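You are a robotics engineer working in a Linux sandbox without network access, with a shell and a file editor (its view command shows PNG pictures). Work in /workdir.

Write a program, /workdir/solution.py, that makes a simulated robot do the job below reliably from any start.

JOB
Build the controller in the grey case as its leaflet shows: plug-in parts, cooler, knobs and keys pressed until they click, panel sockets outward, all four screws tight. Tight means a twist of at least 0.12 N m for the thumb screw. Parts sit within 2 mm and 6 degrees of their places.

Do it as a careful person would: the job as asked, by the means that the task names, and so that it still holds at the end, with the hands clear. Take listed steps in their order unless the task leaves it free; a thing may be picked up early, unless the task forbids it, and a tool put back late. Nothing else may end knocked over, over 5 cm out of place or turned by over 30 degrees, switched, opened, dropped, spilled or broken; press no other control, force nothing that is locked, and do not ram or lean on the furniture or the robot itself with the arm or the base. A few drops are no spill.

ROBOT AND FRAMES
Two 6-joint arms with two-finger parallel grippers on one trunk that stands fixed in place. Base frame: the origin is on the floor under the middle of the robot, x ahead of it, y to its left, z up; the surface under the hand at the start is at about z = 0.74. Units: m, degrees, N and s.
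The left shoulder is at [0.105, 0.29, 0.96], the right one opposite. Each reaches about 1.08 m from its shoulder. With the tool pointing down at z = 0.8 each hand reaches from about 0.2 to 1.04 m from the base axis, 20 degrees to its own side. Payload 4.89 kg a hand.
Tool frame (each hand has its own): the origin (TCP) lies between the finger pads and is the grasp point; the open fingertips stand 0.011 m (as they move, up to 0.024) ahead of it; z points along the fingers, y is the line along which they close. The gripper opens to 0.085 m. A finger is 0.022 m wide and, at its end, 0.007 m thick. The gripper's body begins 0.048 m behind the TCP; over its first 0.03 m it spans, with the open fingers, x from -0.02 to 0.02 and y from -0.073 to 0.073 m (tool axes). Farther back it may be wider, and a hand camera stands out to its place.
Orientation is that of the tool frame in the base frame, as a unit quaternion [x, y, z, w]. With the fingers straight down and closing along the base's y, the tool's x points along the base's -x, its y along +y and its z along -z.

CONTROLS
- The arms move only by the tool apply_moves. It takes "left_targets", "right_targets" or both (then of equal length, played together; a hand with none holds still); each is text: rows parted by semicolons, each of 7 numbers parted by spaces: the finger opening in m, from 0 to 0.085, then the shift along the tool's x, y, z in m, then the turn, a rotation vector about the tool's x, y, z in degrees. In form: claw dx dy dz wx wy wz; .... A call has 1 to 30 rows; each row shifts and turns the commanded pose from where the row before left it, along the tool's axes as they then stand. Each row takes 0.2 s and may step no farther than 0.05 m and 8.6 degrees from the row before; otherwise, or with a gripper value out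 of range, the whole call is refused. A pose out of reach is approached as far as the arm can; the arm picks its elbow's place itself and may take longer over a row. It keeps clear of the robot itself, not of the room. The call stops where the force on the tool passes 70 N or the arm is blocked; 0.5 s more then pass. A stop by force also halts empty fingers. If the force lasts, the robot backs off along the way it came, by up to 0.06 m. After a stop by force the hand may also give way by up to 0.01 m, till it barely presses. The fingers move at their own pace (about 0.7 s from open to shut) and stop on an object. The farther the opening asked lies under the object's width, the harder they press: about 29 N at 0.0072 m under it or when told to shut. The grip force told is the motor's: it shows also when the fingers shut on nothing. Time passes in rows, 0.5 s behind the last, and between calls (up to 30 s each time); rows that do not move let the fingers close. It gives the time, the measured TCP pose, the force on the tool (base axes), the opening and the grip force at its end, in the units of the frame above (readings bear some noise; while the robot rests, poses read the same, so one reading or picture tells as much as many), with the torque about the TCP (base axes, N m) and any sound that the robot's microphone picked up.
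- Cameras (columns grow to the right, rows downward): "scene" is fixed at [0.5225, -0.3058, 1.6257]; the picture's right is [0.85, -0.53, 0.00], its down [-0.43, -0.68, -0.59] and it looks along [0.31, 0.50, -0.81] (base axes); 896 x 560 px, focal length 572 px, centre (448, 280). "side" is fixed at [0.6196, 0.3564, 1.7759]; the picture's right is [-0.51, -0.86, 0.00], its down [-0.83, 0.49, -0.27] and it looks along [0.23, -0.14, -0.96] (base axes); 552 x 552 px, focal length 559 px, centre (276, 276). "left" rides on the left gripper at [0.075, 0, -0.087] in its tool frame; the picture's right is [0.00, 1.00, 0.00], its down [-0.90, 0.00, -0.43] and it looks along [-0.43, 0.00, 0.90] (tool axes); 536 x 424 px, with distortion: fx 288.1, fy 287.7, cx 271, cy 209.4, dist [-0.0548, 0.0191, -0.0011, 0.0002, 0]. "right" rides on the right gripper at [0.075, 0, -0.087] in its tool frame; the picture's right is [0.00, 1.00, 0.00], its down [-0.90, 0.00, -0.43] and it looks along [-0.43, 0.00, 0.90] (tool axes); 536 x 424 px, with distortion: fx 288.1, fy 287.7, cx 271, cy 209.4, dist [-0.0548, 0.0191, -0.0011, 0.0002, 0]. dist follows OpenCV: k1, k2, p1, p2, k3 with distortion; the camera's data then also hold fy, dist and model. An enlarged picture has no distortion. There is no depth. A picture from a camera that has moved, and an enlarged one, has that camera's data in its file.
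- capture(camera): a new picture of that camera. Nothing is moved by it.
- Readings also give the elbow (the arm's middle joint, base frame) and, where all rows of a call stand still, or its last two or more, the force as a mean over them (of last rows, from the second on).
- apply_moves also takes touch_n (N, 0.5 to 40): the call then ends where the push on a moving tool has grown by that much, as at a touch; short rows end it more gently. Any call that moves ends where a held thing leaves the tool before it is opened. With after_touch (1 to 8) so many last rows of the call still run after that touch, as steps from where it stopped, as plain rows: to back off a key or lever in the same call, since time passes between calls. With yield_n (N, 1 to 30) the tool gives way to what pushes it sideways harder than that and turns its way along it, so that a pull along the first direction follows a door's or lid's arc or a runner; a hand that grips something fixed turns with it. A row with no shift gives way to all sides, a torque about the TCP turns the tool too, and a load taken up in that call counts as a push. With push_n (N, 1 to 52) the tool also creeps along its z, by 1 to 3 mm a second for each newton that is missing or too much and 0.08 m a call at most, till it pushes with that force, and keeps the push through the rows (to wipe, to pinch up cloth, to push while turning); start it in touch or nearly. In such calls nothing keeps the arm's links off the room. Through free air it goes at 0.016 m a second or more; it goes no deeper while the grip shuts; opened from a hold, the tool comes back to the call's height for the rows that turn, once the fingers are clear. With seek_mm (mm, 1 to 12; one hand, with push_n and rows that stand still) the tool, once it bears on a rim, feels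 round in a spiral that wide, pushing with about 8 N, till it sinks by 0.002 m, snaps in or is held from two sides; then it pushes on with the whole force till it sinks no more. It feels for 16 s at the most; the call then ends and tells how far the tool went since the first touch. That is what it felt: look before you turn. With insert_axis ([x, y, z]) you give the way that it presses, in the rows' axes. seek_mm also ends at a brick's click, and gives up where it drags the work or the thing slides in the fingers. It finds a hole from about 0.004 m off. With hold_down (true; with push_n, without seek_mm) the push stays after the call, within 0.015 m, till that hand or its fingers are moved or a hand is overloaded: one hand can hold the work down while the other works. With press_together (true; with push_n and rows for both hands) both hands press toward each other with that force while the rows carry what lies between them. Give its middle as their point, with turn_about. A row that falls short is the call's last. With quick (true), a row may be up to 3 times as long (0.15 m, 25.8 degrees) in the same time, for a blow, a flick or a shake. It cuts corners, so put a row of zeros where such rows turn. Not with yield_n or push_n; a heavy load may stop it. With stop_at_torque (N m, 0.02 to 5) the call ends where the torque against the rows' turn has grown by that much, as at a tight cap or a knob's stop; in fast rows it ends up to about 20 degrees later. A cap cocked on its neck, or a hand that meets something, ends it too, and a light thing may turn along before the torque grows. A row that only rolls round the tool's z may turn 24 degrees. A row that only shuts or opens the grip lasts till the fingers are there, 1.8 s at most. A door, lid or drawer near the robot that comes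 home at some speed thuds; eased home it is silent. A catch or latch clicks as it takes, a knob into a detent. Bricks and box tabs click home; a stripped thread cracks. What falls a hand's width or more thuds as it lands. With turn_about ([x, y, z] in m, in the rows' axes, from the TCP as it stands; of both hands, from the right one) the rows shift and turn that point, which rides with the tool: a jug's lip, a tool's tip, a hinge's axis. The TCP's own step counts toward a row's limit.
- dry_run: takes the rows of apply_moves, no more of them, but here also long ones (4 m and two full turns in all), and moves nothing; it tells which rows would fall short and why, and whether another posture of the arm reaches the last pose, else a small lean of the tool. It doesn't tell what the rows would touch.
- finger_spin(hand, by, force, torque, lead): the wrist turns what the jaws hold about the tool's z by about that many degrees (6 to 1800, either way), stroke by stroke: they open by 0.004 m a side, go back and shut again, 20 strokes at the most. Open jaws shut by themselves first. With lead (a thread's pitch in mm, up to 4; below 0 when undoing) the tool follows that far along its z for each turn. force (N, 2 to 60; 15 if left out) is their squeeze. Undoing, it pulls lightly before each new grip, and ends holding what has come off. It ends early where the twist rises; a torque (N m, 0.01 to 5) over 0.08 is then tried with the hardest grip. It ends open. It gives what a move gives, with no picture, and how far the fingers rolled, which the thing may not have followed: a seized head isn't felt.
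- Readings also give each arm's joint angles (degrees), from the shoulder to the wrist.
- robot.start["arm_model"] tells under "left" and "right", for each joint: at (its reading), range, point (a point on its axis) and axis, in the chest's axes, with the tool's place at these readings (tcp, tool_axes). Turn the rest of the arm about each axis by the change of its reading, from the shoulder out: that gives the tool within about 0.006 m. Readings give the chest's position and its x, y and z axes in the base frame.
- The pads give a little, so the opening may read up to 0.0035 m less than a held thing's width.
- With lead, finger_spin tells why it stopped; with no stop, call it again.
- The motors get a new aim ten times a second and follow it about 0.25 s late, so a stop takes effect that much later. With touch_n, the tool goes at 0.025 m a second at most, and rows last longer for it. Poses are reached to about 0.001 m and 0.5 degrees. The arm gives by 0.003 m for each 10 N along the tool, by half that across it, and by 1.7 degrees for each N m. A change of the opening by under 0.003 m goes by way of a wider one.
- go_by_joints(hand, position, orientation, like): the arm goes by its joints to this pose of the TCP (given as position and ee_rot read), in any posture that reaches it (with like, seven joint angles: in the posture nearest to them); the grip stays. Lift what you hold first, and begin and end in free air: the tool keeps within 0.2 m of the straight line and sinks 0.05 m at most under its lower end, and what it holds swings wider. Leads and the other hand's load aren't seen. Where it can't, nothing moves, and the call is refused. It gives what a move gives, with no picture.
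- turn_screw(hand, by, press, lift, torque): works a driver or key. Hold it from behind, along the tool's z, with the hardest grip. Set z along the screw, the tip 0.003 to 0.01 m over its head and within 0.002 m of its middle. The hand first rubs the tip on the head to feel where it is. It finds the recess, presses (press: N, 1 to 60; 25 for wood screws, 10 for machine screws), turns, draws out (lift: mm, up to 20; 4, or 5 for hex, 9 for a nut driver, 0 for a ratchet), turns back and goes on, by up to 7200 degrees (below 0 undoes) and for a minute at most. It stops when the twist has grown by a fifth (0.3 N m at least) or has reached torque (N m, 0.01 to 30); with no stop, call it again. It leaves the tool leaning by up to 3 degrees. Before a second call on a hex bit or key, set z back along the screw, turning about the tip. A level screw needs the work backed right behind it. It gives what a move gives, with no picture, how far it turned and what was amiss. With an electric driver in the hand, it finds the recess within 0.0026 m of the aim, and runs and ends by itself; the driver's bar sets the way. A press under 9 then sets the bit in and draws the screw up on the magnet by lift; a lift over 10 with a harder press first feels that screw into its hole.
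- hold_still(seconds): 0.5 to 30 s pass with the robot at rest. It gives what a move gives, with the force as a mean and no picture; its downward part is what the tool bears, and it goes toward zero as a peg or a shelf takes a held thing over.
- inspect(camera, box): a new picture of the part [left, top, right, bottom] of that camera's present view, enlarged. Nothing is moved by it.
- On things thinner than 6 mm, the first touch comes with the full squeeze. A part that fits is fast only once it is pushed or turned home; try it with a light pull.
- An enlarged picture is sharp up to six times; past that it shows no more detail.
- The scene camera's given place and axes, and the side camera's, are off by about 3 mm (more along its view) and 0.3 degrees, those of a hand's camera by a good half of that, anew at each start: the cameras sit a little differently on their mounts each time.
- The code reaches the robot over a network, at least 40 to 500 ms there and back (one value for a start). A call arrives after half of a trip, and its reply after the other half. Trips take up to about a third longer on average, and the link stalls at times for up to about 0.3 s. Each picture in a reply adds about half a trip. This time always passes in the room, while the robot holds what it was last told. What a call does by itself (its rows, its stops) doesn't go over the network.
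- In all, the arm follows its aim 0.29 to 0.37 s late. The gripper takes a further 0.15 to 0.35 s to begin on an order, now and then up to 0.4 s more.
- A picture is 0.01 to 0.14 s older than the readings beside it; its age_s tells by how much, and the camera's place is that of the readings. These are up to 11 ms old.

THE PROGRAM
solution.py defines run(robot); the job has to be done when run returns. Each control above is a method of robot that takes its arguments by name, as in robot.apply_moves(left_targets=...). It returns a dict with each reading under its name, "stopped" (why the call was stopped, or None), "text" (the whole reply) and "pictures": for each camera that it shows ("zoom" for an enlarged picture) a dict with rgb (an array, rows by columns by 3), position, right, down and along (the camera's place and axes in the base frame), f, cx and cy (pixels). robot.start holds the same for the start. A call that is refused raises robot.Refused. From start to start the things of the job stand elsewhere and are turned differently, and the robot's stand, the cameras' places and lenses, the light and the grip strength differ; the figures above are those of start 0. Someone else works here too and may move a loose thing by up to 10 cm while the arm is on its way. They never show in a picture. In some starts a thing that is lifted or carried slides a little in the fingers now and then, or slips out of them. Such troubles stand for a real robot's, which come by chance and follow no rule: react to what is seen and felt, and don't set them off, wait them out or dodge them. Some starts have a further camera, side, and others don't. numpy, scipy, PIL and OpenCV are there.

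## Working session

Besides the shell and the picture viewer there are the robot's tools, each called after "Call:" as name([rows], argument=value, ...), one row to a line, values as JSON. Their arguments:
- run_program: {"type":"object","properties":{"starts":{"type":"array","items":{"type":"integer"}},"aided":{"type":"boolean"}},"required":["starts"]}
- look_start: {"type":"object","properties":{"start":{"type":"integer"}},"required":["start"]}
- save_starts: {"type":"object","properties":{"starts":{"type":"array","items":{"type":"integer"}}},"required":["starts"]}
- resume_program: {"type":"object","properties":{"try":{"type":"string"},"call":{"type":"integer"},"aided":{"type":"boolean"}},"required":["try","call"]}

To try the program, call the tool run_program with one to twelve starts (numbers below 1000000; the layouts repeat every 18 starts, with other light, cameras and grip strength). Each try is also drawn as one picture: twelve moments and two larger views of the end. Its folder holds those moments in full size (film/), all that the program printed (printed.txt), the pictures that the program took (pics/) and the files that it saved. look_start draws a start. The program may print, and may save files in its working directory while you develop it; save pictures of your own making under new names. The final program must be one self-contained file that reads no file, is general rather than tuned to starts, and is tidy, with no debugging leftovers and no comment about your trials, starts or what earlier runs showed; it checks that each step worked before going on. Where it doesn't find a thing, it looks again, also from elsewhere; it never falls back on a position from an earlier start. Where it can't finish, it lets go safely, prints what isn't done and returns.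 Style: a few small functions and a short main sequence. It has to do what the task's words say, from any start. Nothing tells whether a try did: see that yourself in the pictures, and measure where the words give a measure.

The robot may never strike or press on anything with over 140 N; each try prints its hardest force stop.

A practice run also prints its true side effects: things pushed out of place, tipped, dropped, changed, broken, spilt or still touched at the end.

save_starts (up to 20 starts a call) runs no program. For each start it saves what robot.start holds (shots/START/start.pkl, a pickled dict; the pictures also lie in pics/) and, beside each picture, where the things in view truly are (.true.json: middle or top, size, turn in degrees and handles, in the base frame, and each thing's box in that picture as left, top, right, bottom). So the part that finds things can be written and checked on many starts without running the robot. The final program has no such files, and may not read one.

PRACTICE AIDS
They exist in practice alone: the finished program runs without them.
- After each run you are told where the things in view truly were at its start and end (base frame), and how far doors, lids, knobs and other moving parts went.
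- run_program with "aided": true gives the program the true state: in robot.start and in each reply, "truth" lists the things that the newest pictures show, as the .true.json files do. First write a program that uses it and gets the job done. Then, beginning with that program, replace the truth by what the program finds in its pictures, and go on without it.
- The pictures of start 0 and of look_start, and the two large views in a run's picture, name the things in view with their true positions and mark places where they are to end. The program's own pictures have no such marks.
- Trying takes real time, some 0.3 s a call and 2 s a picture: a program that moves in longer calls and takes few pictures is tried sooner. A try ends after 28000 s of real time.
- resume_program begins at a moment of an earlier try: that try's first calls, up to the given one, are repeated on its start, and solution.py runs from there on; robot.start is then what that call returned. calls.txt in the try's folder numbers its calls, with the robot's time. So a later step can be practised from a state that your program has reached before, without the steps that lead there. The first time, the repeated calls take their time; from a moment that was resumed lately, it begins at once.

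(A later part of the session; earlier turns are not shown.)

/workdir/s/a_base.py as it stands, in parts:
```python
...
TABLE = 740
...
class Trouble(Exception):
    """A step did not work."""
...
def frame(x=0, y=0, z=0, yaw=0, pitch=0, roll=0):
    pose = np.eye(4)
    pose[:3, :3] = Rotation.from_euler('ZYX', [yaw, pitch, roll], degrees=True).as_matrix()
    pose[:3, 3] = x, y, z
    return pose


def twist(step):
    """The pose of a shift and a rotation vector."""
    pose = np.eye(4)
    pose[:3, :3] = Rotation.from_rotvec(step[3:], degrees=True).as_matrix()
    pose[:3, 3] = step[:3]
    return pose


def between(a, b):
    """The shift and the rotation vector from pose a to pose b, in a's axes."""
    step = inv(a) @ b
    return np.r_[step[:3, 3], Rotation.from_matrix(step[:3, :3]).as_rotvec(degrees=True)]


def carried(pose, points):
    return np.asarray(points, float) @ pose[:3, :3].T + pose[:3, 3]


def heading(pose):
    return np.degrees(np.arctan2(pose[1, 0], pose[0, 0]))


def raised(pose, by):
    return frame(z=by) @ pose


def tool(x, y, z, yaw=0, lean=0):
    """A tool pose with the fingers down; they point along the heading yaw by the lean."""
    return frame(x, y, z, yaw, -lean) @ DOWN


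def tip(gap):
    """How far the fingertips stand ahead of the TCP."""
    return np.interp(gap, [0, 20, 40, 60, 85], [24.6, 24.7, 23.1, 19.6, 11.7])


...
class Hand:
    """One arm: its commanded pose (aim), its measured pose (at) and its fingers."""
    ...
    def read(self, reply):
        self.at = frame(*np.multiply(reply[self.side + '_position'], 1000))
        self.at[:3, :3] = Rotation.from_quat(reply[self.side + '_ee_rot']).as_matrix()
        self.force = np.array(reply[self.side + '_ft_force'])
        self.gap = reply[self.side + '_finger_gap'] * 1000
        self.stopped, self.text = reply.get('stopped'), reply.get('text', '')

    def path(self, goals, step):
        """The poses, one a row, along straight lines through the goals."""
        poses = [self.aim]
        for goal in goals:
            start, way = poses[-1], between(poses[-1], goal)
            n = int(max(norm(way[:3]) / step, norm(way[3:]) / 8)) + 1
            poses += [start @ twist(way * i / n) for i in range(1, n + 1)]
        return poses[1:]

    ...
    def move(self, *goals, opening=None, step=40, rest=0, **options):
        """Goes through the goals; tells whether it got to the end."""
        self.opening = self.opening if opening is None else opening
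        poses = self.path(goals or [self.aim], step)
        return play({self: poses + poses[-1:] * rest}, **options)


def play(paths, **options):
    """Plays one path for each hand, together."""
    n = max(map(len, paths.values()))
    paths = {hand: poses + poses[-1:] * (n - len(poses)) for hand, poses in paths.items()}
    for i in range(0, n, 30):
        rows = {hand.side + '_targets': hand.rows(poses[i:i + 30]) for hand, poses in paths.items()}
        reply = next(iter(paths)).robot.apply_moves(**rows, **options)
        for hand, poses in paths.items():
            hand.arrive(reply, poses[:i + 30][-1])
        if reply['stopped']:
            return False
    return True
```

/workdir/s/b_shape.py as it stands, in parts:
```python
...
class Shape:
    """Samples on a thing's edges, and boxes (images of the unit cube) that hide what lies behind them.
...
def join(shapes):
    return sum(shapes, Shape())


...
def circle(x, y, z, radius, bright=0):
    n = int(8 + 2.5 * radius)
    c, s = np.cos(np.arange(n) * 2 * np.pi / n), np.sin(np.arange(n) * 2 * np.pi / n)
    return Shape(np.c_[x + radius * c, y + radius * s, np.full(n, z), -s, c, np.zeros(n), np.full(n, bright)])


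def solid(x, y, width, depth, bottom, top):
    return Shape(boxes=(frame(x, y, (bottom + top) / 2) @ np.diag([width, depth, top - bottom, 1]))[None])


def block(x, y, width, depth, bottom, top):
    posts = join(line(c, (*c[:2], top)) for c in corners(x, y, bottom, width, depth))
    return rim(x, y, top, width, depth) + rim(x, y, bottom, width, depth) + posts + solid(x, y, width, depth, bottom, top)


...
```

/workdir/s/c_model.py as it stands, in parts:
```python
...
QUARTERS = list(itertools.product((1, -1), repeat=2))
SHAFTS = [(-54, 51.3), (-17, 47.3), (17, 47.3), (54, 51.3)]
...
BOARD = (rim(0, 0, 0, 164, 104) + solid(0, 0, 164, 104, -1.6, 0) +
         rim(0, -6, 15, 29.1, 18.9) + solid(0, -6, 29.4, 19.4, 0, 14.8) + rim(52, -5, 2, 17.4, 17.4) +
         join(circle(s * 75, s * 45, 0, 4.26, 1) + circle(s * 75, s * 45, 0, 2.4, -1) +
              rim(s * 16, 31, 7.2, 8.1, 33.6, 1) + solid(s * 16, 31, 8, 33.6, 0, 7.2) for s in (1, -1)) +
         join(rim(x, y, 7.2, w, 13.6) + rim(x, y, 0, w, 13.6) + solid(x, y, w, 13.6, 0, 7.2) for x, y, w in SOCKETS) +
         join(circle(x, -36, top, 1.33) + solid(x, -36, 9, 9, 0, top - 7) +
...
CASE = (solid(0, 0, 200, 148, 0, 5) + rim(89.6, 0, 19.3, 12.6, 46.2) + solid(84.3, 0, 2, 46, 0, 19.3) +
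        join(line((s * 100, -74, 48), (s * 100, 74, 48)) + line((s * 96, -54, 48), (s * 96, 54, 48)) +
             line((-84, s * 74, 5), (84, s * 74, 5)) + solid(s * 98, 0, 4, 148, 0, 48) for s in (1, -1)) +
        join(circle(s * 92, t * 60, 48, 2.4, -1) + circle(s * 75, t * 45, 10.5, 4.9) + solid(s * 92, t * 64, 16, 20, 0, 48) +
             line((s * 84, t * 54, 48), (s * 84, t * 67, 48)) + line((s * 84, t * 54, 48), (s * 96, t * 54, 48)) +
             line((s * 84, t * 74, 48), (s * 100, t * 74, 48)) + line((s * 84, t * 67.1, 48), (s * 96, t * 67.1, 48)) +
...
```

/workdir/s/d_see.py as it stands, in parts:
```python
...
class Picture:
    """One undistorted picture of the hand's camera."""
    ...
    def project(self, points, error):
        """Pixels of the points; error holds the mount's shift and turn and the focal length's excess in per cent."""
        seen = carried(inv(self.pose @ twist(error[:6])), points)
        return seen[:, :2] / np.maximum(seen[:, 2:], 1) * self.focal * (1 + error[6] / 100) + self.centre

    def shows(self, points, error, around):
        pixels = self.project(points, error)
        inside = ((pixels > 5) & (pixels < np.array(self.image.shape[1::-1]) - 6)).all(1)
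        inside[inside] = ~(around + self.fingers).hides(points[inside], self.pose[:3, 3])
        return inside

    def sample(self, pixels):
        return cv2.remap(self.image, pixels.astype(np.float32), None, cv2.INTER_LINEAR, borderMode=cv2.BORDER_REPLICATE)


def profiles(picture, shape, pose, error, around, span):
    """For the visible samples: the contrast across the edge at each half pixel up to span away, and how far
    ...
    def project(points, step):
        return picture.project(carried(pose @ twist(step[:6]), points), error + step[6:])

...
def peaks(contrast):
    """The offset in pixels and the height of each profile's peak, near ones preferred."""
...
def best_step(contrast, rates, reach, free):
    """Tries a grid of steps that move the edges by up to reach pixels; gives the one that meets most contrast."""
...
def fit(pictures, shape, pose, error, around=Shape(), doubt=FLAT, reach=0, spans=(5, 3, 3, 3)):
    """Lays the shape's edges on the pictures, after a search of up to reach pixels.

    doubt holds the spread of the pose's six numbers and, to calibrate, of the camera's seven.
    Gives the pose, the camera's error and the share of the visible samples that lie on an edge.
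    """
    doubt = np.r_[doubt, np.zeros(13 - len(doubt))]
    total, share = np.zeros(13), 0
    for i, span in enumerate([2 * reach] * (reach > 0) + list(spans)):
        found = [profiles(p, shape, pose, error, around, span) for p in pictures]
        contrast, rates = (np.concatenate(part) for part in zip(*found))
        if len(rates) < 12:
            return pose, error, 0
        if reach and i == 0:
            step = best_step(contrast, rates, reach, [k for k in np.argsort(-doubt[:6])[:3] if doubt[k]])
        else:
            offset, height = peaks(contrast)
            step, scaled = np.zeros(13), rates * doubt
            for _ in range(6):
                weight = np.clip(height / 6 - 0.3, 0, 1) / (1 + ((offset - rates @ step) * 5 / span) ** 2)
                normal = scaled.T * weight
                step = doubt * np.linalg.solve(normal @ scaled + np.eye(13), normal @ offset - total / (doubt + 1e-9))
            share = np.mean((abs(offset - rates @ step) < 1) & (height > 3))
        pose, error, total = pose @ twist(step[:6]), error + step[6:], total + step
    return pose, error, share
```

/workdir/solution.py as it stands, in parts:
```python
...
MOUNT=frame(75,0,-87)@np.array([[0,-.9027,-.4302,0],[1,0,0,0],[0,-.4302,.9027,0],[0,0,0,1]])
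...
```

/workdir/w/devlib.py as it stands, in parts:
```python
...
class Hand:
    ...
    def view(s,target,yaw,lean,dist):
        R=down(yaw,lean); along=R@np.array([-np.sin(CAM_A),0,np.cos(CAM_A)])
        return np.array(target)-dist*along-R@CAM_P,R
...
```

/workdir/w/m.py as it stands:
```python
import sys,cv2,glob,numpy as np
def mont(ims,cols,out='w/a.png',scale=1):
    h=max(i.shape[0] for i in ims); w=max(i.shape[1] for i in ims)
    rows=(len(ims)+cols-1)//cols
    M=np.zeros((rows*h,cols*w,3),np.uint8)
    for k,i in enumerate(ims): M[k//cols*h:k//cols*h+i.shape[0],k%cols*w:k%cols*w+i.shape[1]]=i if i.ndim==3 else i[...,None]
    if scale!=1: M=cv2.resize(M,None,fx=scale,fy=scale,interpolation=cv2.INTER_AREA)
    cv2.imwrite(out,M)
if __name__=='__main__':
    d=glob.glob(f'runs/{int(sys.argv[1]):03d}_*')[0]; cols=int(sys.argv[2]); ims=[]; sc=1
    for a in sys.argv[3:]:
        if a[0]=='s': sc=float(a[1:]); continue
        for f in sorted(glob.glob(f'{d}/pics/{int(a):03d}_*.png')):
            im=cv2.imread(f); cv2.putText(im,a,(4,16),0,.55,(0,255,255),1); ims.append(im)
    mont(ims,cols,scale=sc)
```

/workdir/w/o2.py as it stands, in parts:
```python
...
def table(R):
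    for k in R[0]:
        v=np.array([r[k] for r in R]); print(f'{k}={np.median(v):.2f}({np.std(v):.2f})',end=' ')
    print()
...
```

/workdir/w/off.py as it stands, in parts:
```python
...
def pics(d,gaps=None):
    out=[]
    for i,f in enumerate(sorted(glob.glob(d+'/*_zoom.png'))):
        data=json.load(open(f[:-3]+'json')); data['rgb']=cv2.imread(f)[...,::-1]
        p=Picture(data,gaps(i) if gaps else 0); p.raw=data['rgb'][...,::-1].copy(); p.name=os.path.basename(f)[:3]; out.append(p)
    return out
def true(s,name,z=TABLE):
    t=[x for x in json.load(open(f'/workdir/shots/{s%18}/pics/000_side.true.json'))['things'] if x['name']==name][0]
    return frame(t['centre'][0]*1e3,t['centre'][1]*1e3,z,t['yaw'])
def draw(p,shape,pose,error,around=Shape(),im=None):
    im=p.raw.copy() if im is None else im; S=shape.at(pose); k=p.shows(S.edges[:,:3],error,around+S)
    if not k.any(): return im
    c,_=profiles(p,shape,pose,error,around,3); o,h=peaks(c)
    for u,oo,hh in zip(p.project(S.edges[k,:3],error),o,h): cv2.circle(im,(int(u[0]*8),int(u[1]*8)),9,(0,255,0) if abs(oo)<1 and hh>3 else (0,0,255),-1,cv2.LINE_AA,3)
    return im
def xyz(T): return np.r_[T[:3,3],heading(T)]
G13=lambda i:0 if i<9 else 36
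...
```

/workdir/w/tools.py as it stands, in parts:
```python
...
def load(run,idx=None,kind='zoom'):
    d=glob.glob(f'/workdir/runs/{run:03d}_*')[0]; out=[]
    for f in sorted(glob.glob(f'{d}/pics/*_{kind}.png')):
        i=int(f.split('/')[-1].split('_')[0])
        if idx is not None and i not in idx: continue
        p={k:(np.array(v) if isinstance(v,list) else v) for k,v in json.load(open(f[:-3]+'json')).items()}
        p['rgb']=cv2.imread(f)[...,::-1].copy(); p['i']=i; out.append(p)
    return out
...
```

View /workdir/w/a.png

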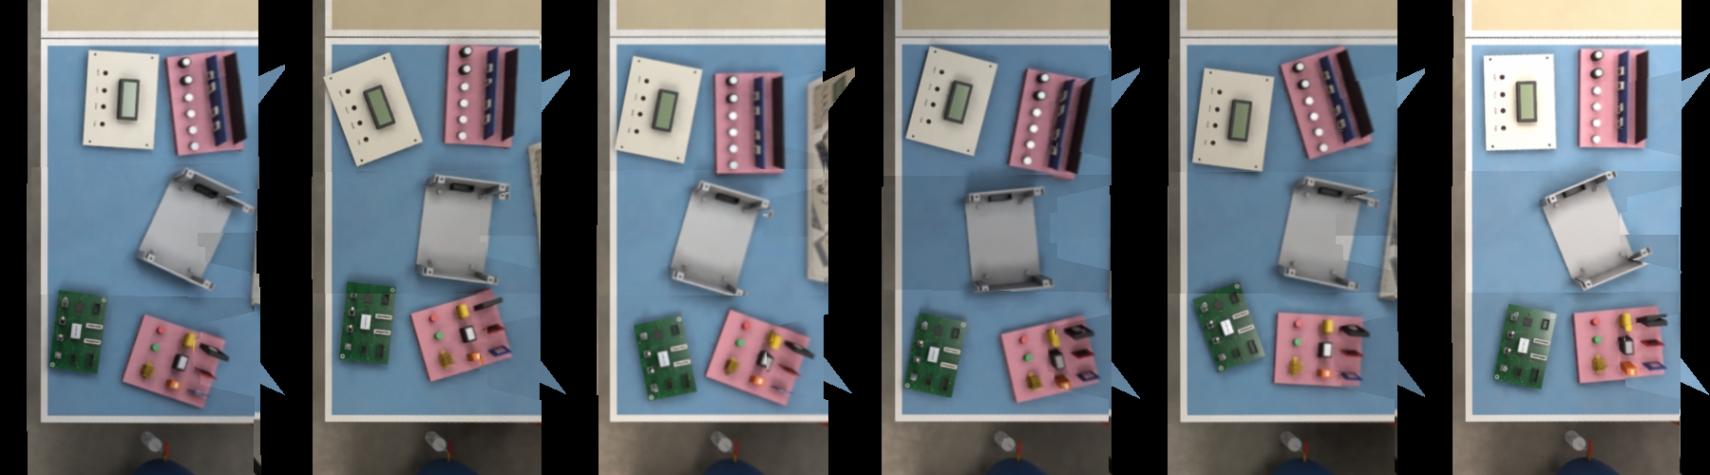

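```bash
cd /workdir; cat >> s/c_model.py <<'E'

COVER = (rim(0, 0, 0, 200, 148) + solid(0, 0, 200, 148, -4, 0) + rim(0, 12, 16, 70, 26, 1) +
         rim(0, 12, 0, 83.4, 39.4, -1) + rim(0, 12, 16, 83, 39) + solid(0, 12, 83, 39, 0, 15.8) +
         join(circle(s * 92, t * 60, 0, 2.45, -1) for s, t in QUARTERS) +
         join(circle(x, -36, 0, 5.15, -1) for x, _ in SHAFTS))

BATTERY = rim(0, 0, -2, 26, 12) + solid(0, 0, 26, 12, -25, -2)
BRICK = block(0, 0, 31.5, 19.5, -19, 0) + rim(0, 0, 0, 23.9, 12.9, 1)
RELAY = block(0, 0, 20.5, 15.3, -23, 0) + rim(0, 0, 0, 6, 10, 1)
CARD = block(0, 0, 2.4, 35.7, -22, 0) + solid(0, 0, 8, 20, -16, -6)
FAN = block(0, 0, 9.6, 39.6, -40, 0)
COOLER = (join(rim(4.15 * i - 10.37, 0, 0, 1.2, 22, 1) for i in range(6)) + solid(0, 0, 22, 22, -22, -0.5) +
          join(circle(s * 16, 0, -17.7, 4.55) + circle(s * 16, 0, -17.7, 1.7, -1) for s in (1, -1)))
PANEL = block(0, 0, 187, 2.5, -42, 0)
SCREW = circle(0, 0, 0, 7.4) + solid(0, 0, 11, 11, -12, -0.3)
KNOB = circle(0, 0, 0, 6.8, 1) + solid(0, 0, 15, 15, -17, -0.8)
KEY = circle(0, 0, 0, 7.25) + circle(0, 0, -13, 7.4) + solid(0, 0, 11, 11, -13, -0.3)


@dataclass(eq=False)
class Thing:
    """Something on the bench. It lies at offset in the frame of its base, or of the robot if it has none.

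    A thing that stands alone is sought by its colour, in a plan drawn at the given level above the table.
    """
    name: str
    shape: Shape
    size: tuple = None
    colour: str = None
    level: float = 0
    base: object = None
    offset: np.ndarray = None

    @property
    def pose(self):
        return self.base.pose @ self.offset if self.base else self.offset

    @property
    def root(self):
        return self.base.root if isinstance(self.base, Thing) else self


@dataclass(eq=False)
class Part(Thing):
    """A thing to be built in at seat in its host's frame.

    grasp is the tool's pose on it, width what the fingers then span, lead the height over the seat at which
    it meets its guides, and press the force that sends it home.
    """
    host: Thing = None
    seat: np.ndarray = None
    grasp: np.ndarray = None
    width: float = 0
    lead: float = 0
    press: float = 0


def make_things():
    """All things by name, with the parts in the leaflet's order."""
    things = {}

    def add(thing):
        things[thing.name] = thing
        return thing

    def part(name, shape, base, offset, host, seat, width, depth, lead, press, side=90, x=0, y=0, **more):
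        grasp = tool(x, y, tip(width) - depth, side)
        return add(Part(name, shape, base=base, offset=offset, host=host, seat=seat, grasp=grasp,
                        width=width, lead=lead, press=press, **more))

    case = add(Thing('case', CASE, (200, 148), 'pale'))
    left = add(Thing('parts pad', rim(0, 0, 0, 150, 180) + solid(0, 0, 150, 180, -13, 0), (150, 180), 'pink', 13))
    right = add(Thing('panel pad', rim(0, 0, 0, 210, 140) + solid(0, 0, 210, 140, -13, 0), (210, 140), 'pink', 13))
    board = part('board', BOARD, None, None, case, frame(z=12), 30, -4, 9, 0, y=-6,
                 size=(164, 104), colour='green', level=15.9)
    part('battery', BATTERY, left, frame(48, 7.7, 25.1), board, frame(54, 32, 32.2), 29, 16, 7, 30)
    part('power brick', BRICK, left, frame(0, 7.7, 19.2), board, frame(-56, 32, 26.2), 32, 14, 7, 30)
    part('relay', RELAY, left, frame(-48, 7.7, 23.3, 90), board, frame(-56, -4, 30.2), 21, 16, 7, 30)
    part('red card', CARD, left, frame(0, 61.7, 22.1), board, frame(16, 31, 29.2), 8, 16, 7, 30)
    part('blue card', CARD, left, frame(-48, 61.7, 22.1), board, frame(-16, 31, 29.2), 8, 16, 7, 30)
    part('fan', FAN, left, frame(48, 61.7, 30), case, frame(90.5, 0, 45), 40, 18, 15, 30, side=0, x=-6.5)
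    part('cooler', COOLER, left, frame(-38, -50.3, 22.1), board, frame(52, -5, 24), 22, 12, 8, 30)
    part('black panel', PANEL, right, frame(0, 50, 32), case, frame(0, 69.8, 47), 2.5, 14, 43, 0, side=0)
    part('blue panel', PANEL, right, frame(0, 10, 32), case, frame(0, -69.8, 47), 2.5, 14, 43, 0, side=0)
    cover = part('cover', COVER, None, None, case, frame(z=52), 40, -3, 16, 0, side=0, y=12,
                 size=(200, 148), colour='pale', level=18.2)
    for i, (s, t) in enumerate([(-1, 1), (1, -1), (1, 1), (-1, -1)]):
        part(f'screw {i + 1}', SCREW, right, frame(34 * i - 87.2, -40.4, 12.3), cover, frame(s * 92, t * 60, 12), 16, 9, 10, 0)
    for name, x, shaft in ('left knob', 50.7, -54), ('right knob', 87.6, 54):
        part(name, KNOB, right, frame(x, -40.4, 17.3), cover, frame(shaft, -36, 18.5), 21, 11, 11, 30)
    for name, x, shaft in ('red key', 52, 17), ('green key', 14, -17):
        part(name, KEY, left, frame(x, -50.3, 13.1), cover, frame(shaft, -36, 14), 15, 9, 7, 30)
    return things
E
cat > s/e_find.py <<'E'


PLAN = np.stack(np.meshgrid(np.arange(500, 1100, 3), np.arange(-300, 700, 3)), -1)


def plan(pictures, error, z):
    """The bench from straight above, each spot taken from the nearest picture that shows it."""
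    points = np.c_[PLAN.reshape(-1, 2), np.full(PLAN.size // 2, z)]
    image, nearest = np.zeros((len(points), 3), np.float32), np.full(len(points), np.inf)
    for picture in pictures:
        distance = norm(points - picture.pose[:3, 3], axis=1)
        use = picture.shows(points, error, Shape()) & (distance < nearest)
        image[use] = picture.sample(picture.project(points, error).reshape(PLAN.shape)).reshape(-1, 3)[use]
        nearest[use] = distance[use]
    return image.reshape(*PLAN.shape[:2], 3)


def colours(image):
    r, g, b = np.moveaxis(image + 1, -1, 0)
    mat = (b > 1.25 * r) & (b > g)
    light = np.median(g[mat]) if mat.any() else 128
    return {'pink': r > 1.2 * g, 'green': (g > 1.06 * r) & (g > 1.04 * b),
            'pale': (r < 1.15 * g) & (b < 1.12 * r) & (g > 0.85 * light)}


def likely_places(mask, size, z):
    """The few poses at which a rectangle of this size best covers the mask and has little of it around."""
    x, y = np.meshgrid(*[np.arange(-48, 49) * 3.0] * 2)
    yaws, scores = np.arange(-150, -29, 3), []
    for c, s in zip(np.cos(np.radians(yaws)), np.sin(np.radians(yaws))):
        out = np.maximum(abs(c * x + s * y) - size[0] / 2, abs(c * y - s * x) - size[1] / 2)
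        kernel = np.select([out < -15, out < 0, out < 15], [0.5, 1, -1]).astype(np.float32)
        scores.append(cv2.filter2D(mask.astype(np.float32), -1, kernel, borderType=cv2.BORDER_CONSTANT))
    best, turn = np.max(scores, 0), np.argmax(scores, 0)
    for _ in range(3):
        spot = np.unravel_index(best.argmax(), best.shape)
        yield frame(*PLAN[spot], z, yaws[turn[spot]])
        best[norm(PLAN - PLAN[spot], axis=2) < 90] = -np.inf
E
cat > w/o4.py <<'E'
from off import *
ims=[]
for s in (6,12,1,4,10,17):
    P=pics(f'/workdir/w/keep/013_start{s}',G13)[:3]; t=time.time(); err=np.zeros(7); M=colours(plan(P,err,753)); th=make_things()
    im=None
    for n,tn,o in(('case','controller case',0),('board','main board',0),('cover','controller cover',0),('parts pad','power brick',-7.7),('panel pad','input panel',-8)):
        T=th[n]; S=T.shape+join(c.shape.at(c.offset) for c in th.values() if c.base is T); out=[]
        for g in likely_places(M[T.colour],T.size,740+T.level):
            p,_,q=fit(P,S,g,err,reach=8); out.append((q,p,g))
        tr=true(s,tn)@frame(0,o); q,p,g=max(out,key=lambda a:a[0]); im=draw(P[1],S,p,err,im=im)
        print(s,n,np.array([a[0] for a in out]),'guess',(xyz(g)-xyz(tr))[[0,1,3]],'fit',(xyz(p)-xyz(tr))[[0,1,3]])
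    print(time.time()-t); ims.append(im)
mont(ims,3,'/workdir/w/a.png')
E
cd w; python3 o4.py
```

```text
6 case [0.25 0.47 0.18] guess [-13.  22.  -1.] fit [-2.59  7.51  4.88]
6 board [0.87 0.22 0.22] guess [-2.  3. -1.] fit [-0.43  2.67  0.69]
6 cover [0.98 0.2  0.2 ] guess [1. 4. 0.] fit [-0.09  3.32  0.54]
6 parts pad [0.79 0.37 0.37] guess [-1.68  1.38  0.  ] fit [0.1  2.91 0.73]
6 panel pad [0.97 0.32 0.4 ] guess [-3.06  4.03  1.  ] fit [-0.46  3.54  0.44]
10.53281569480896
12 case [0.25 0.5  0.17] guess [-7. 20. -1.] fit [-1.23  4.61  4.81]
12 board [0.87 0.23 0.25] guess [0. 2. 0.] fit [-1.22  0.86  0.29]
12 cover [0.99 0.2  0.2 ] guess [0. 2. 0.] fit [-1.28  0.05  0.39]
12 parts pad [0.83 0.35 0.4 ] guess [-1.6   0.88 -2.  ] fit [-0.67  1.85 -0.23]
12 panel pad [0.93 0.33 0.42] guess [-4.01  2.42  0.  ] fit [-1.46  0.81 -0.29]
10.607748746871948
1 case [0.25 0.81 0.23] guess [-8. 16. -1.] fit [-0.75 -0.02  0.19]
1 board [0.8  0.22 0.29] guess [ 0. -1. -1.] fit [-1.36 -0.37 -0.39]
1 cover [0.96 0.23 0.22] guess [-1.  1.  1.] fit [-1.94 -0.43  0.24]
1 parts pad [0.76 0.3  0.34] guess [-2.76  0.63  1.  ] fit [-0.9   0.34  0.41]
1 panel pad [0.96 0.27 0.43] guess [-6.    0.86 -2.  ] fit [-2.07 -0.29  0.12]
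8.506651878356934
4 case [0.25 0.59 0.2 ] guess [ -7. -21.  -1.] fit [-1.4  -4.44 -0.06]
4 board [0.85 0.31 0.26] guess [-2.  0.  0.] fit [-1.79 -0.62 -0.16]
4 cover [0.99 0.22 0.18] guess [0. 1. 0.] fit [-1.3   0.36 -0.25]
4 parts pad [0.77 0.33 0.33] guess [-4.5   1.27  1.  ] fit [-2.17 -0.26 -0.1 ]
4 panel pad [0.94 0.36 0.38] guess [-6.15 -0.47  1.  ] fit [-2.39  0.43 -0.11]
9.052399158477783
10 case [0.25 0.49 0.17] guess [-9. 20.  0.] fit [-1.93  4.11  4.44]
10 board [0.85 0.24 0.22] guess [-1.  0. -1.] fit [-0.15  1.16  0.09]
10 cover [0.96 0.22 0.17] guess [-1.  2. -2.] fit [-0.96  1.1  -0.58]
10 parts pad [0.8  0.32 0.35] guess [-4.31 -0.6   0.  ] fit [-0.69  0.2   0.21]
10 panel pad [0.97 0.3  0.4 ] guess [-4.35  2.66 -1.  ] fit [-2.96  1.31  0.18]
9.98348617553711
17 case [0.32 0.55 0.19] guess [ 3. 19. -2.] fit [-2.61  3.11 -3.42]
17 board [0.86 0.29 0.26] guess [-1.  1.  0.] fit [-0.91 -0.01 -0.31]
17 cover [0.95 0.2  0.18] guess [-2. -1. -2.] fit [-1.52  0.88 -0.49]
17 parts pad [0.81 0.38 0.36] guess [-4.33 -0.67 -1.  ] fit [-0.69 -0.31  0.03]
17 panel pad [0.9  0.3  0.36] guess [-5.    2.14 -1.  ] fit [-3.3   1.67 -0.3 ]
10.7162344455719
```

```bash
cd /workdir; python3 - <<'E'
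import re
s=open('s/e_find.py').read()
s=s.replace("""    mat = (b > 1.25 * r) & (b > g)
    light = np.median(g[mat]) if mat.any() else 128
""","").replace("""'pale': (r < 1.15 * g) & (b < 1.12 * r) & (g > 0.85 * light)}""","""'grey': (r < 1.15 * g) & (b < 1.18 * r) & (g < 1.3 * r) & (g > 2)}""")
open('s/e_find.py','w').write(s)
s=open('s/c_model.py').read().replace("'pale'","'grey'"); open('s/c_model.py','w').write(s)
s=open('s/d_see.py').read()
s=s.replace("""step = best_step(contrast, rates, reach, [k""","""some = slice(None, None, len(rates) // 400 + 1)
            step = best_step(contrast[some], rates[some], reach, [k""")
open('s/d_see.py','w').write(s)
E
cd w; sed -i 's/reach=8/reach=12/' o4.py; python3 o4.py
```

```text
6 case [0.24 0.84 0.17] guess [-4.  1. -1.] fit [ 0.68  2.94 -0.03]
6 board [0.86 0.24 0.22] guess [-2.  3. -1.] fit [-0.44  2.67  0.7 ]
6 cover [0.97 0.21 0.19] guess [1. 4. 0.] fit [-0.09  3.32  0.54]
6 parts pad [0.8  0.33 0.36] guess [-1.68  1.38  0.  ] fit [0.11 2.9  0.72]
6 panel pad [0.97 0.33 0.42] guess [-3.06  4.03  1.  ] fit [-0.46  3.55  0.44]
6.431638479232788
12 case [0.25 0.87 0.16] guess [ -4. -10.  -1.] fit [-0.73  1.25  0.32]
12 board [0.87 0.25 0.23] guess [0. 2. 0.] fit [-1.22  0.86  0.29]
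12 cover [0.99 0.2  0.2 ] guess [0. 2. 0.] fit [-1.28  0.05  0.39]
12 parts pad [0.83 0.31 0.42] guess [-1.6   0.88 -2.  ] fit [-0.67  1.86 -0.23]
12 panel pad [0.93 0.29 0.45] guess [-4.01  2.42  0.  ] fit [-1.46  0.81 -0.29]
5.797784805297852
1 case [0.27 0.81 0.16] guess [-5.  4. -1.] fit [-0.75 -0.03  0.2 ]
1 board [0.8 0.2 0.3] guess [ 0. -1. -1.] fit [-1.36 -0.37 -0.4 ]
1 cover [0.97 0.24 0.19] guess [ 2. -2.  1.] fit [-1.94 -0.44  0.25]
1 parts pad [0.76 0.3  0.35] guess [-2.76  0.63  1.  ] fit [-0.9   0.33  0.41]
1 panel pad [0.96 0.28 0.42] guess [-6.    0.86 -2.  ] fit [-2.08 -0.29  0.12]
5.858924388885498
4 case [0.25 0.86 0.19] guess [-4.  3. -1.] fit [-1.14 -0.42 -0.54]
4 board [0.85 0.28 0.23] guess [-2.  0.  0.] fit [-1.79 -0.62 -0.16]
4 cover [0.99 0.22 0.17] guess [0. 1. 0.] fit [-1.3   0.36 -0.25]
4 parts pad [0.77 0.3  0.27] guess [-4.5   1.27  1.  ] fit [-2.16 -0.26 -0.09]
4 panel pad [0.94 0.42 0.4 ] guess [-6.15 -0.47  1.  ] fit [-2.38  0.43 -0.11]
6.11360764503479
10 case [0.24 0.87 0.07] guess [-6.  5.  0.] fit [-0.44  0.49  0.08]
10 board [0.85 0.22 0.21] guess [-1.  0. -1.] fit [-0.15  1.16  0.1 ]
10 cover [0.96 0.22 0.11] guess [-1.  2. -2.] fit [-0.96  1.11 -0.58]
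10 parts pad [0.8  0.28 0.33] guess [-4.31 -0.6   0.  ] fit [-0.69  0.21  0.21]
10 panel pad [0.97 0.31 0.39] guess [-4.35  2.66 -1.  ] fit [-2.96  1.31  0.18]
5.873491048812866
17 case [0.32 0.84 0.22] guess [-6.  1. -2.] fit [-1.97  0.63 -0.67]
17 board [0.86 0.32 0.27] guess [-1.  1.  0.] fit [-0.92 -0.01 -0.31]
17 cover [0.95 0.24 0.23] guess [ 1. -1. -2.] fit [-1.52  0.89 -0.49]
17 parts pad [0.81 0.33 0.37] guess [-4.33 -0.67 -1.  ] fit [-0.69 -0.32  0.04]
17 panel pad [0.9  0.36 0.38] guess [-5.    2.14 -1.  ] fit [-3.29  1.67 -0.3 ]
5.83503532409668
```

```bash
cd /workdir; python3 - <<'E'
s=open('s/a_base.py').read()
s=s.replace('''    def path(self, goals, step):''','''    @property
    def pose(self):
        return self.at

    def path(self, goals, step):''')
s=s.replace('''        return play({self: poses + poses[-1:] * rest}, **options)
''','''        return play({self: poses + poses[-1:] * rest}, **options)

    def grip(self, opening):
        self.move(opening=opening)

    def settle(self, goal, within=0.45):
        """Each move lands a little off, so it bobs up and down till it stands right over the goal."""
        for i in range(14):
            self.move(raised(goal, 0.7 * (-1) ** i))
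            if norm(between(goal, self.at)[:2]) < within:
                return

    def push(self, force, seconds, **options):
        """Creeps along the fingers till it pushes with this force; tells whether something clicked."""
        self.move(rest=round(seconds / 0.2), push_n=force, **options)
        self.aim = self.at
        return 'click' in self.text
''')
open('s/a_base.py','w').write(s)
E
cat > s/f_bench.py <<'E'


class Bench:
    """The two hands and what is known about the things in front of them."""

    def __init__(self, robot):
        self.robot, self.things = robot, make_things()
        self.hand, self.helper = Hand(robot, 'left'), Hand(robot, 'right')
        self.error, self.table = np.zeros(7), TABLE

    def whole(self, thing):
        """The thing's shape with all that is on it."""
        return thing.shape + join(self.whole(t).at(t.offset) for t in self.things.values() if t.base is thing)

    def around(self, thing):
        """All else that may hide the thing."""
        def apart(other):
            return other is not thing and (not isinstance(other.base, Thing) or apart(other.base))
        return join(Shape(boxes=t.shape.boxes).at(t.pose) for t in self.things.values()
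                    if apart(t) and t.root.offset is not None)

    def picture(self, points=None):
        """A picture of the hand's camera, enlarged to those of the points that are in view."""
        low, high = np.zeros(2), np.array([536, 424])
        if points is not None:
            seen = carried(inv(self.hand.at @ MOUNT), points)
            pixels = seen[:, :2] / np.maximum(seen[:, 2:], 1) * 288 + (271, 209)
            pixels = np.clip(pixels, 0, (536, 330))
            half = high / 2 * np.clip(max((np.ptp(pixels, axis=0) + 30) / high), 0.25, 1)
            middle = np.clip((pixels.min(0) + pixels.max(0)) / 2, half, high - half)
            low, high = middle - half, middle + half
        reply = self.robot.inspect(camera='left', box=[int(v) for v in (*low, *high)])
        return Picture(reply['pictures']['zoom'], self.hand.gap)

    def travel(self, goal, opening=None):
        """Goes up, across above all things, and to the goal."""
        start, safe = self.hand.aim, self.table + 135
        way = [raised(pose, safe - pose[2, 3]) for pose in (start, goal) if pose[2, 3] < safe - 5]
        if norm(goal[:2, 3] - start[:2, 3]) < 15 and norm(between(start, goal)[3:]) < 10:
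            way = []
        if not self.hand.move(*way, goal, opening=opening, rest=1):
            raise Trouble('the arm was stopped on its way')

    def survey(self, *things):
        """Finds these things afresh in pictures from high above; looks from elsewhere if one is missed."""
        for x, z, lean in (700, 390, 3), (640, 400, 12), (740, 330, -2):
            pictures = []
            for y in sorted((450, 180, -60), key=lambda y: y * np.sign(180 - self.hand.at[1, 3])):
                self.travel(tool(x, y, self.table + z, 0, lean))
                pictures.append(self.picture())
            masks = colours(plan(pictures, self.error, self.table + 13))
            things = [thing for thing in things if not self.find(thing, pictures, masks[thing.colour])]
            if not things:
                return
        raise Trouble(f'the {things[0].name} is not to be seen')

    def find(self, thing, pictures, mask):
        for guess in likely_places(mask, thing.size, self.table + thing.level):
            pose, _, share = fit(pictures, self.whole(thing), guess, self.error, self.around(thing), reach=12)
            if share > 0.6:
                thing.offset = pose
                return True
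        return False

    def calibrate(self):
        """Learns how the camera sits on the hand, and the table's height, from four views of the board."""
        board, pictures = self.things['board'], []
        for yaw, lean, distance in (-90, 15, 230), (0, -10, 200), (90, 15, 230), (150, -5, 260):
            self.travel(viewpoint(carried(board.pose, (0, 0, 5)), yaw, lean, distance))
            pictures.append(self.picture(board.shape.at(board.pose).edges[:, :3]))
        doubt = [10, 10, 3, 0, 0, 5, 2, 2, 2, 0.3, 0.3, 0.3, 0.6]
        pose, error, share = fit(pictures, board.shape, board.pose, self.error, doubt=doubt, spans=(14, 10, 7, 5, 3, 3, 3))
        if share < 0.8:
            raise Trouble('the board does not look as it should')
        rise = pose[2, 3] - board.pose[2, 3]
        for thing in self.things.values():
            if thing.base is None:
                thing.offset = raised(thing.offset, rise)
        board.offset, self.error, self.table = pose, error, self.table + rise

    def look(self, thing):
        """Corrects the thing's pose by a close picture; gives the picture, or None if the thing is not there."""
        shape = self.whole(thing)
        picture = self.picture(shape.at(thing.pose).edges[:, :3])
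        pose, _, share = fit([picture], shape, thing.pose, self.error, self.around(thing), reach=14)
        if share < 0.55:
            return None
        thing.root.offset = pose @ inv(thing.pose) @ thing.root.offset
        return picture

    def hover(self, thing, spot, opening=None):
        """Goes to the spot, given in the thing's frame, and makes sure that the thing is still there."""
        for _ in range(3):
            self.travel(thing.pose @ spot, opening)
            picture = self.look(thing)
            if picture:
                return picture
            self.survey(thing.root)
        raise Trouble(f'the {thing.name} is not where it was seen')


def viewpoint(point, yaw, lean, distance):
    """The tool's pose whose camera looks at the point from this distance."""
    pose = tool(0, 0, 0, yaw, lean)
    return frame(*(point - carried(pose @ MOUNT, (0, 0, distance)))) @ pose
E
cat > s/g_act.py <<'E'


# ---------------------------------------------------------------- sliding things into reach

PARKED = tool(400, -500, 1050)


def slide(bench, thing, way, span, height, lean):
    """Holds the thing between the shut fingers of both hands, span apart, and slides it along the way."""
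    hands = {bench.hand: -1, bench.helper: 1}

    def go(poses, slack, rise=0, step=40):
        def hold(side):
            fingertip = frame(side * (span / 2 + slack), 0, height + rise, 90, roll=10 * side)
            return fingertip @ tool(0, 0, 0, 0, lean) @ frame(z=-tip(0))
        if not play({hand: hand.path([pose @ hold(side) for pose in poses], step) for hand, side in hands.items()}):
            raise Trouble(f'a hand was stopped while sliding the {thing.name}')

    for hand in hands:
        hand.opening = 0
    go([thing.pose], 7, 100)
    go([thing.pose], 7, step=15)
    for squeeze in 1.5, 3, 4.5:
        go([thing.pose], -squeeze)
        if min((thing.pose[:3, 0] * side) @ hand.force for hand, side in hands.items()) > 6:
            go(way, -squeeze, step=10)
            thing.offset = way[-1]
            break
    go([thing.pose], 7)
    go([thing.pose], 7, 120)
    bench.helper.move(PARKED)


def outline(thing, pose, margin=0):
    return carried(pose, rim(0, 0, 0, *np.add(thing.size, 2 * margin)).edges[:, :3])


def bring_case(bench):
    case, board, cover = (bench.things[name] for name in ('case', 'board', 'cover'))
    y = (outline(board, board.pose)[:, 1].min() + outline(cover, cover.pose)[:, 1].max()) / 2
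    bench.hover(case, viewpoint(np.array([0, 0, 20]), 90, 8, 260))
    slide(bench, case, [frame(690, y, bench.table, -90)], 221.2, 36, 25)


def lane(bench):
    """The poses by which the panel pad passes the cover to the room behind the case."""
    pad, cover = bench.things['panel pad'], bench.things['cover']
    (_, y, z), yaw = pad.pose[:3, 3], heading(pad.pose)

    def clear(pose):
        return not (abs(carried(inv(cover.pose), outline(pad, pose, 10))[:, :2]) < np.divide(cover.size, 2)).all(1).any()

    way = [pad.pose]
    for k in np.linspace(0, 1, 7)[1:]:
        poses = [frame(x, y + k * (150 - y), z, yaw + min(1, 2 * k) * (-90 - yaw)) for x in range(860, 1000, 5)]
        way.append(next(filter(clear, poses), poses[-1]))
    return way


def bring_panel_pad(bench):
    pad = bench.things['panel pad']
    bench.hover(pad, viewpoint(np.array([0, 0, 0]), 75, 18, 260))
    way = lane(bench)
    slide(bench, pad, way, 220.8, -6.5, 12)
    return way


# ---------------------------------------------------------------- building in one part

def fetch(bench, part):
    hand = bench.hand
    source = part.base or part
    bench.hover(source, raised(inv(source.pose) @ part.pose @ part.grasp, 55), part.width + 9)
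    grasp = part.pose @ part.grasp
    hand.move(raised(grasp, 22))
    if not hand.move(grasp, touch_n=5):
        raise Trouble(f'the fingers met something over the {part.name}')
    hand.grip(0)
    miss = between(grasp, hand.at) * [1, 0, 1, 0, 1, 0]
    part.base, part.offset = hand, inv(part.grasp @ twist(miss))
    in_hand(bench, part)
    hand.move(raised(hand.aim, 15), step=5)


def in_hand(bench, part):
    shape = part.shape.at(part.offset)
    picture = bench.picture(shape.at(bench.hand.at).edges[:, :3])
    fit([picture], shape, picture.tool, bench.error, doubt=[3, 0.3, 3, 0, 3, 0], spans=(8, 5, 3, 3))


def place(bench, part):
    hand, host = bench.hand, part.host
    if part.name != 'cover':
        bench.hover(host, raised(part.seat @ inv(part.offset), 62))
    else:
        bench.travel(host.pose @ raised(part.seat @ inv(part.offset), 62))
    in_hand(bench, part)
    goal = host.pose @ part.seat @ inv(part.offset)
    if part.name == 'fan':
        hand.move(raised(host.pose @ frame(-3) @ part.seat @ inv(part.offset), 62))
        hand.move(raised(host.pose @ frame(-3) @ part.seat @ inv(part.offset), part.lead + 4), step=15)
    else:
        hand.move(raised(goal, part.lead + 5), step=15)
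    hand.settle(raised(goal, part.lead + 3))
    note('over', between(goal, hand.at))
    hand.push(6, 1 + part.lead / 14)
    note('light', between(goal, hand.at))
    if part.press:
        hand.push(part.press, 2)
        note('hard', between(goal, hand.at))
    in_hand(bench, part)
    if part.name.startswith('screw'):
        for i in range(2):
            hand.read(bench.robot.finger_spin(hand='left', by=1800, torque=0.16, lead=1))
            hand.aim = hand.at
            note('spin', between(goal, hand.at))
    part.base, part.offset = host, part.seat
    hand.grip(part.width + 8)
    if part.press:
        top = part.pose @ frame(*part.grasp[:2, 3]) @ tool(0, 0, tip(0), heading(part.grasp) + 180)
        hand.move(raised(top, 8))
        hand.grip(0)
        hand.push(part.press, 2.4)
        note('top', between(top, hand.at))
    hand.move(raised(hand.aim, 50), rest=1)
    bench.look(host)
E
cat > s/h_run.py <<'E'


def run(robot):
    bench = Bench(robot)
    things = bench.things
    bench.helper.move(PARKED)
    bench.survey(*[thing for thing in things.values() if thing.base is None])
    bench.calibrate()
    bring_case(bench)
    for part in things.values():
        if isinstance(part, Part):
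            if part.name == 'black panel':
                way = bring_panel_pad(bench)
            if part.name == 'cover':
                bench.hover(part.host, viewpoint(np.array([0, 0, 40]), 90, 0, 230))
            fetch(bench, part)
            place(bench, part)
E
cat > w/harness.py <<'E'


# ---- development harness
import time as _time, pickle as _pickle, sys as _sys
np.set_printoptions(precision=2, suppress=True, linewidth=220)
class _Log:
    n = 0; t = 0; lines = []; robot = None; pic = 0; bench = None
def note(*a):
    _Log.lines.append(f'[{_Log.n} {_Log.t:.0f}s] ' + ' '.join(str(x) for x in a))
    with open('log.txt', 'a') as f: f.write(_Log.lines[-1] + '\n')
class _Proxy:
    def __init__(s, r): s._r = r; s.start = r.start; s.Refused = r.Refused
    def __getattr__(s, name):
        def call(**kw):
            r = getattr(s._r, name)(**kw); _Log.n += 1; _Log.t = r.get('time', _Log.t)
            if 'left_position' in r:
                extra = [l[:330] for l in r['text'].split('\n') if l and not l.startswith(('left_', 'right_', 'time', 'chest', 'left joints', 'right joints'))]
                opts = {k: v for k, v in kw.items() if 'targets' not in k}
                rows = kw.get('left_targets', kw.get('right_targets', '')).count(';') + 1
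                note('   .', name[:6], rows, opts or '', np.array(r['left_position']) * 1e3, 'f', np.array(r['left_ft_force']), f"g {r['left_finger_gap']*1e3:.1f}/{r['left_grasp_force']:.0f}", *extra)
            return r
        return call
_fit = fit
def fit(pictures, shape, pose, error, around=Shape(), **kw):
    out = _fit(pictures, shape, pose, error, around, **kw)
    who = _sys._getframe(1).f_code.co_name
    note('  fit', who, between(pose, out[0]), f'{out[2]:.2f}', out[1] if who == 'calibrate' else '')
    p = pictures[-1]; im = np.clip(p.image[..., ::-1], 0, 255).astype(np.uint8).copy(); S = shape.at(out[0]); k = p.shows(S.edges[:, :3], out[1], around + S)
    if k.any():
        o, h = peaks(profiles(p, shape, out[0], out[1], around, 3)[0])
        for u, oo, hh in zip(p.project(S.edges[k, :3], out[1]), o, h): cv2.circle(im, (int(u[0] * 8), int(u[1] * 8)), 9, (0, 255, 0) if abs(oo) < 1 and hh > 3 else (0, 0, 255), -1, cv2.LINE_AA, 3)
    cv2.imwrite(f'fit{_Log.n:04d}_{who}.jpg', im)
    with open(f'fit{_Log.n:04d}_{who}.pkl', 'wb') as f: _pickle.dump(dict(edges=shape.edges, boxes=shape.boxes, around=around.boxes, pose=pose, error=error, kw=kw, gap=_Log.bench.hand.gap, cam=[p.pose for p in pictures]), f)
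    return out
def _state(b):
    return dict(things={n: (getattr(t.base, 'name', t.base and 'hand'), t.offset) for n, t in b.things.items()}, error=b.error, table=b.table, opening=b.hand.opening,
                extra={k: v for k, v in vars(b).items() if k in ('way', 'homes')})
def _restore(b, path):
    s = _pickle.load(open(path, 'rb')); b.error, b.table, b.hand.opening = s['error'], s['table'], s['opening']; vars(b).update(s['extra'])
    for n, (base, off) in s['things'].items(): b.things[n].base, b.things[n].offset = (b.hand if base == 'hand' else b.things.get(base)), off
def _traced(f):
    def g(bench, *a, **k):
        note('==', f.__name__, *[x.name for x in a if hasattr(x, 'name')])
        with open(f'state{_Log.n:04d}.pkl', 'wb') as o: _pickle.dump(_state(bench), o)
        return f(bench, *a, **k)
    return g
for _n in ('fetch', 'place', 'slide', 'bring_panel_pad', 'build_in', 'recover', 'tighten', 'press_home'):
    if _n in globals(): globals()[_n] = _traced(globals()[_n])
_Bench = Bench
class Bench(_Bench):
    def __init__(s, robot): _Bench.__init__(s, robot); _Log.bench = s
_run = run
def run(robot):
    t0 = _time.time()
    try: globals().get('test', _run)(_Proxy(robot))
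    except Trouble as e: print('TROUBLE', e); note('TROUBLE', e)
    note('real', round(_time.time() - t0))
E
cat > mk.sh <<'E'
#!/bin/bash
cd /workdir; cat s/[a-z]_*.py w/harness.py "$@" > solution.py; python3 -c "import ast;ast.parse(open('solution.py').read())"
E
chmod +x mk.sh; ./mk.sh
```

```text
(no output)
```

Call:
run_program(starts=[6])

```text
start 6: the program ran to its end; ended at 97 s after 52 calls; force stops 0; side effects: wj main is still touched; picture: runs/014_start6/film.png
truly, at the start (base frame, m): controller case middle [0.897, 0.179, 0.764], turned -65.0 degrees; main board middle [0.664, 0.396, 0.78], turned -83.0 degrees; case fan middle [0.941, 0.431, 0.763], turned -72.0 degrees; input panel middle [0.943, -0.089, 0.764], turned -97.0 degrees; output panel middle [0.987, -0.094, 0.764], turned -97.0 degrees; controller cover middle [0.754, -0.094, 0.764], turned -87.0 degrees; plug-in relay middle [0.859, 0.505, 0.761], turned 18.0 degrees; power brick middle [0.875, 0.46, 0.759], turned -72.0 degrees; radio card middle [0.911, 0.522, 0.761], turned -72.0 degrees; input card middle [0.926, 0.477, 0.761], turned 108.0 degrees; backup battery middle [0.89, 0.414, 0.762], turned -72.0 degrees; processor cooler middle [0.808, 0.477, 0.764], turned -72.0 degrees; key cap middle [0.824, 0.428, 0.759], turned -72.0 degrees; key cap middle [0.836, 0.392, 0.759], turned -72.0 degrees; thumb screw middle [0.905, 0.003, 0.754], turned -97.0 degrees; thumb screw middle [0.901, -0.03, 0.754], turned -97.0 degrees
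truly, at the end (base frame, m): controller case middle [0.794, 0.183, 0.764], turned -78.0 degrees; main board middle [0.743, 0.451, 1.066], turned -90.0 degrees; case fan middle [0.941, 0.431, 0.763], turned -72.0 degrees; input panel middle [0.943, -0.089, 0.764], turned -97.0 degrees; output panel middle [0.987, -0.094, 0.764], turned -97.0 degrees; controller cover middle [0.754, -0.094, 0.764], turned -87.0 degrees; plug-in relay middle [0.859, 0.505, 0.761], turned 18.0 degrees; power brick middle [0.875, 0.46, 0.759], turned -72.0 degrees; radio card middle [0.911, 0.522, 0.761], turned -72.0 degrees; input card middle [0.926, 0.477, 0.761], turned 108.0 degrees; backup battery middle [0.89, 0.414, 0.762], turned -72.0 degrees; processor cooler middle [0.808, 0.477, 0.764], turned -72.0 degrees; key cap middle [0.824, 0.428, 0.759], turned -72.0 degrees; key cap middle [0.836, 0.392, 0.759], turned -72.0 degrees; thumb screw middle [0.905, 0.003, 0.754], turned -97.0 degrees; thumb screw middle [0.901, -0.03, 0.754], turned -97.0 degrees
TROUBLE the case is not to be seen
```

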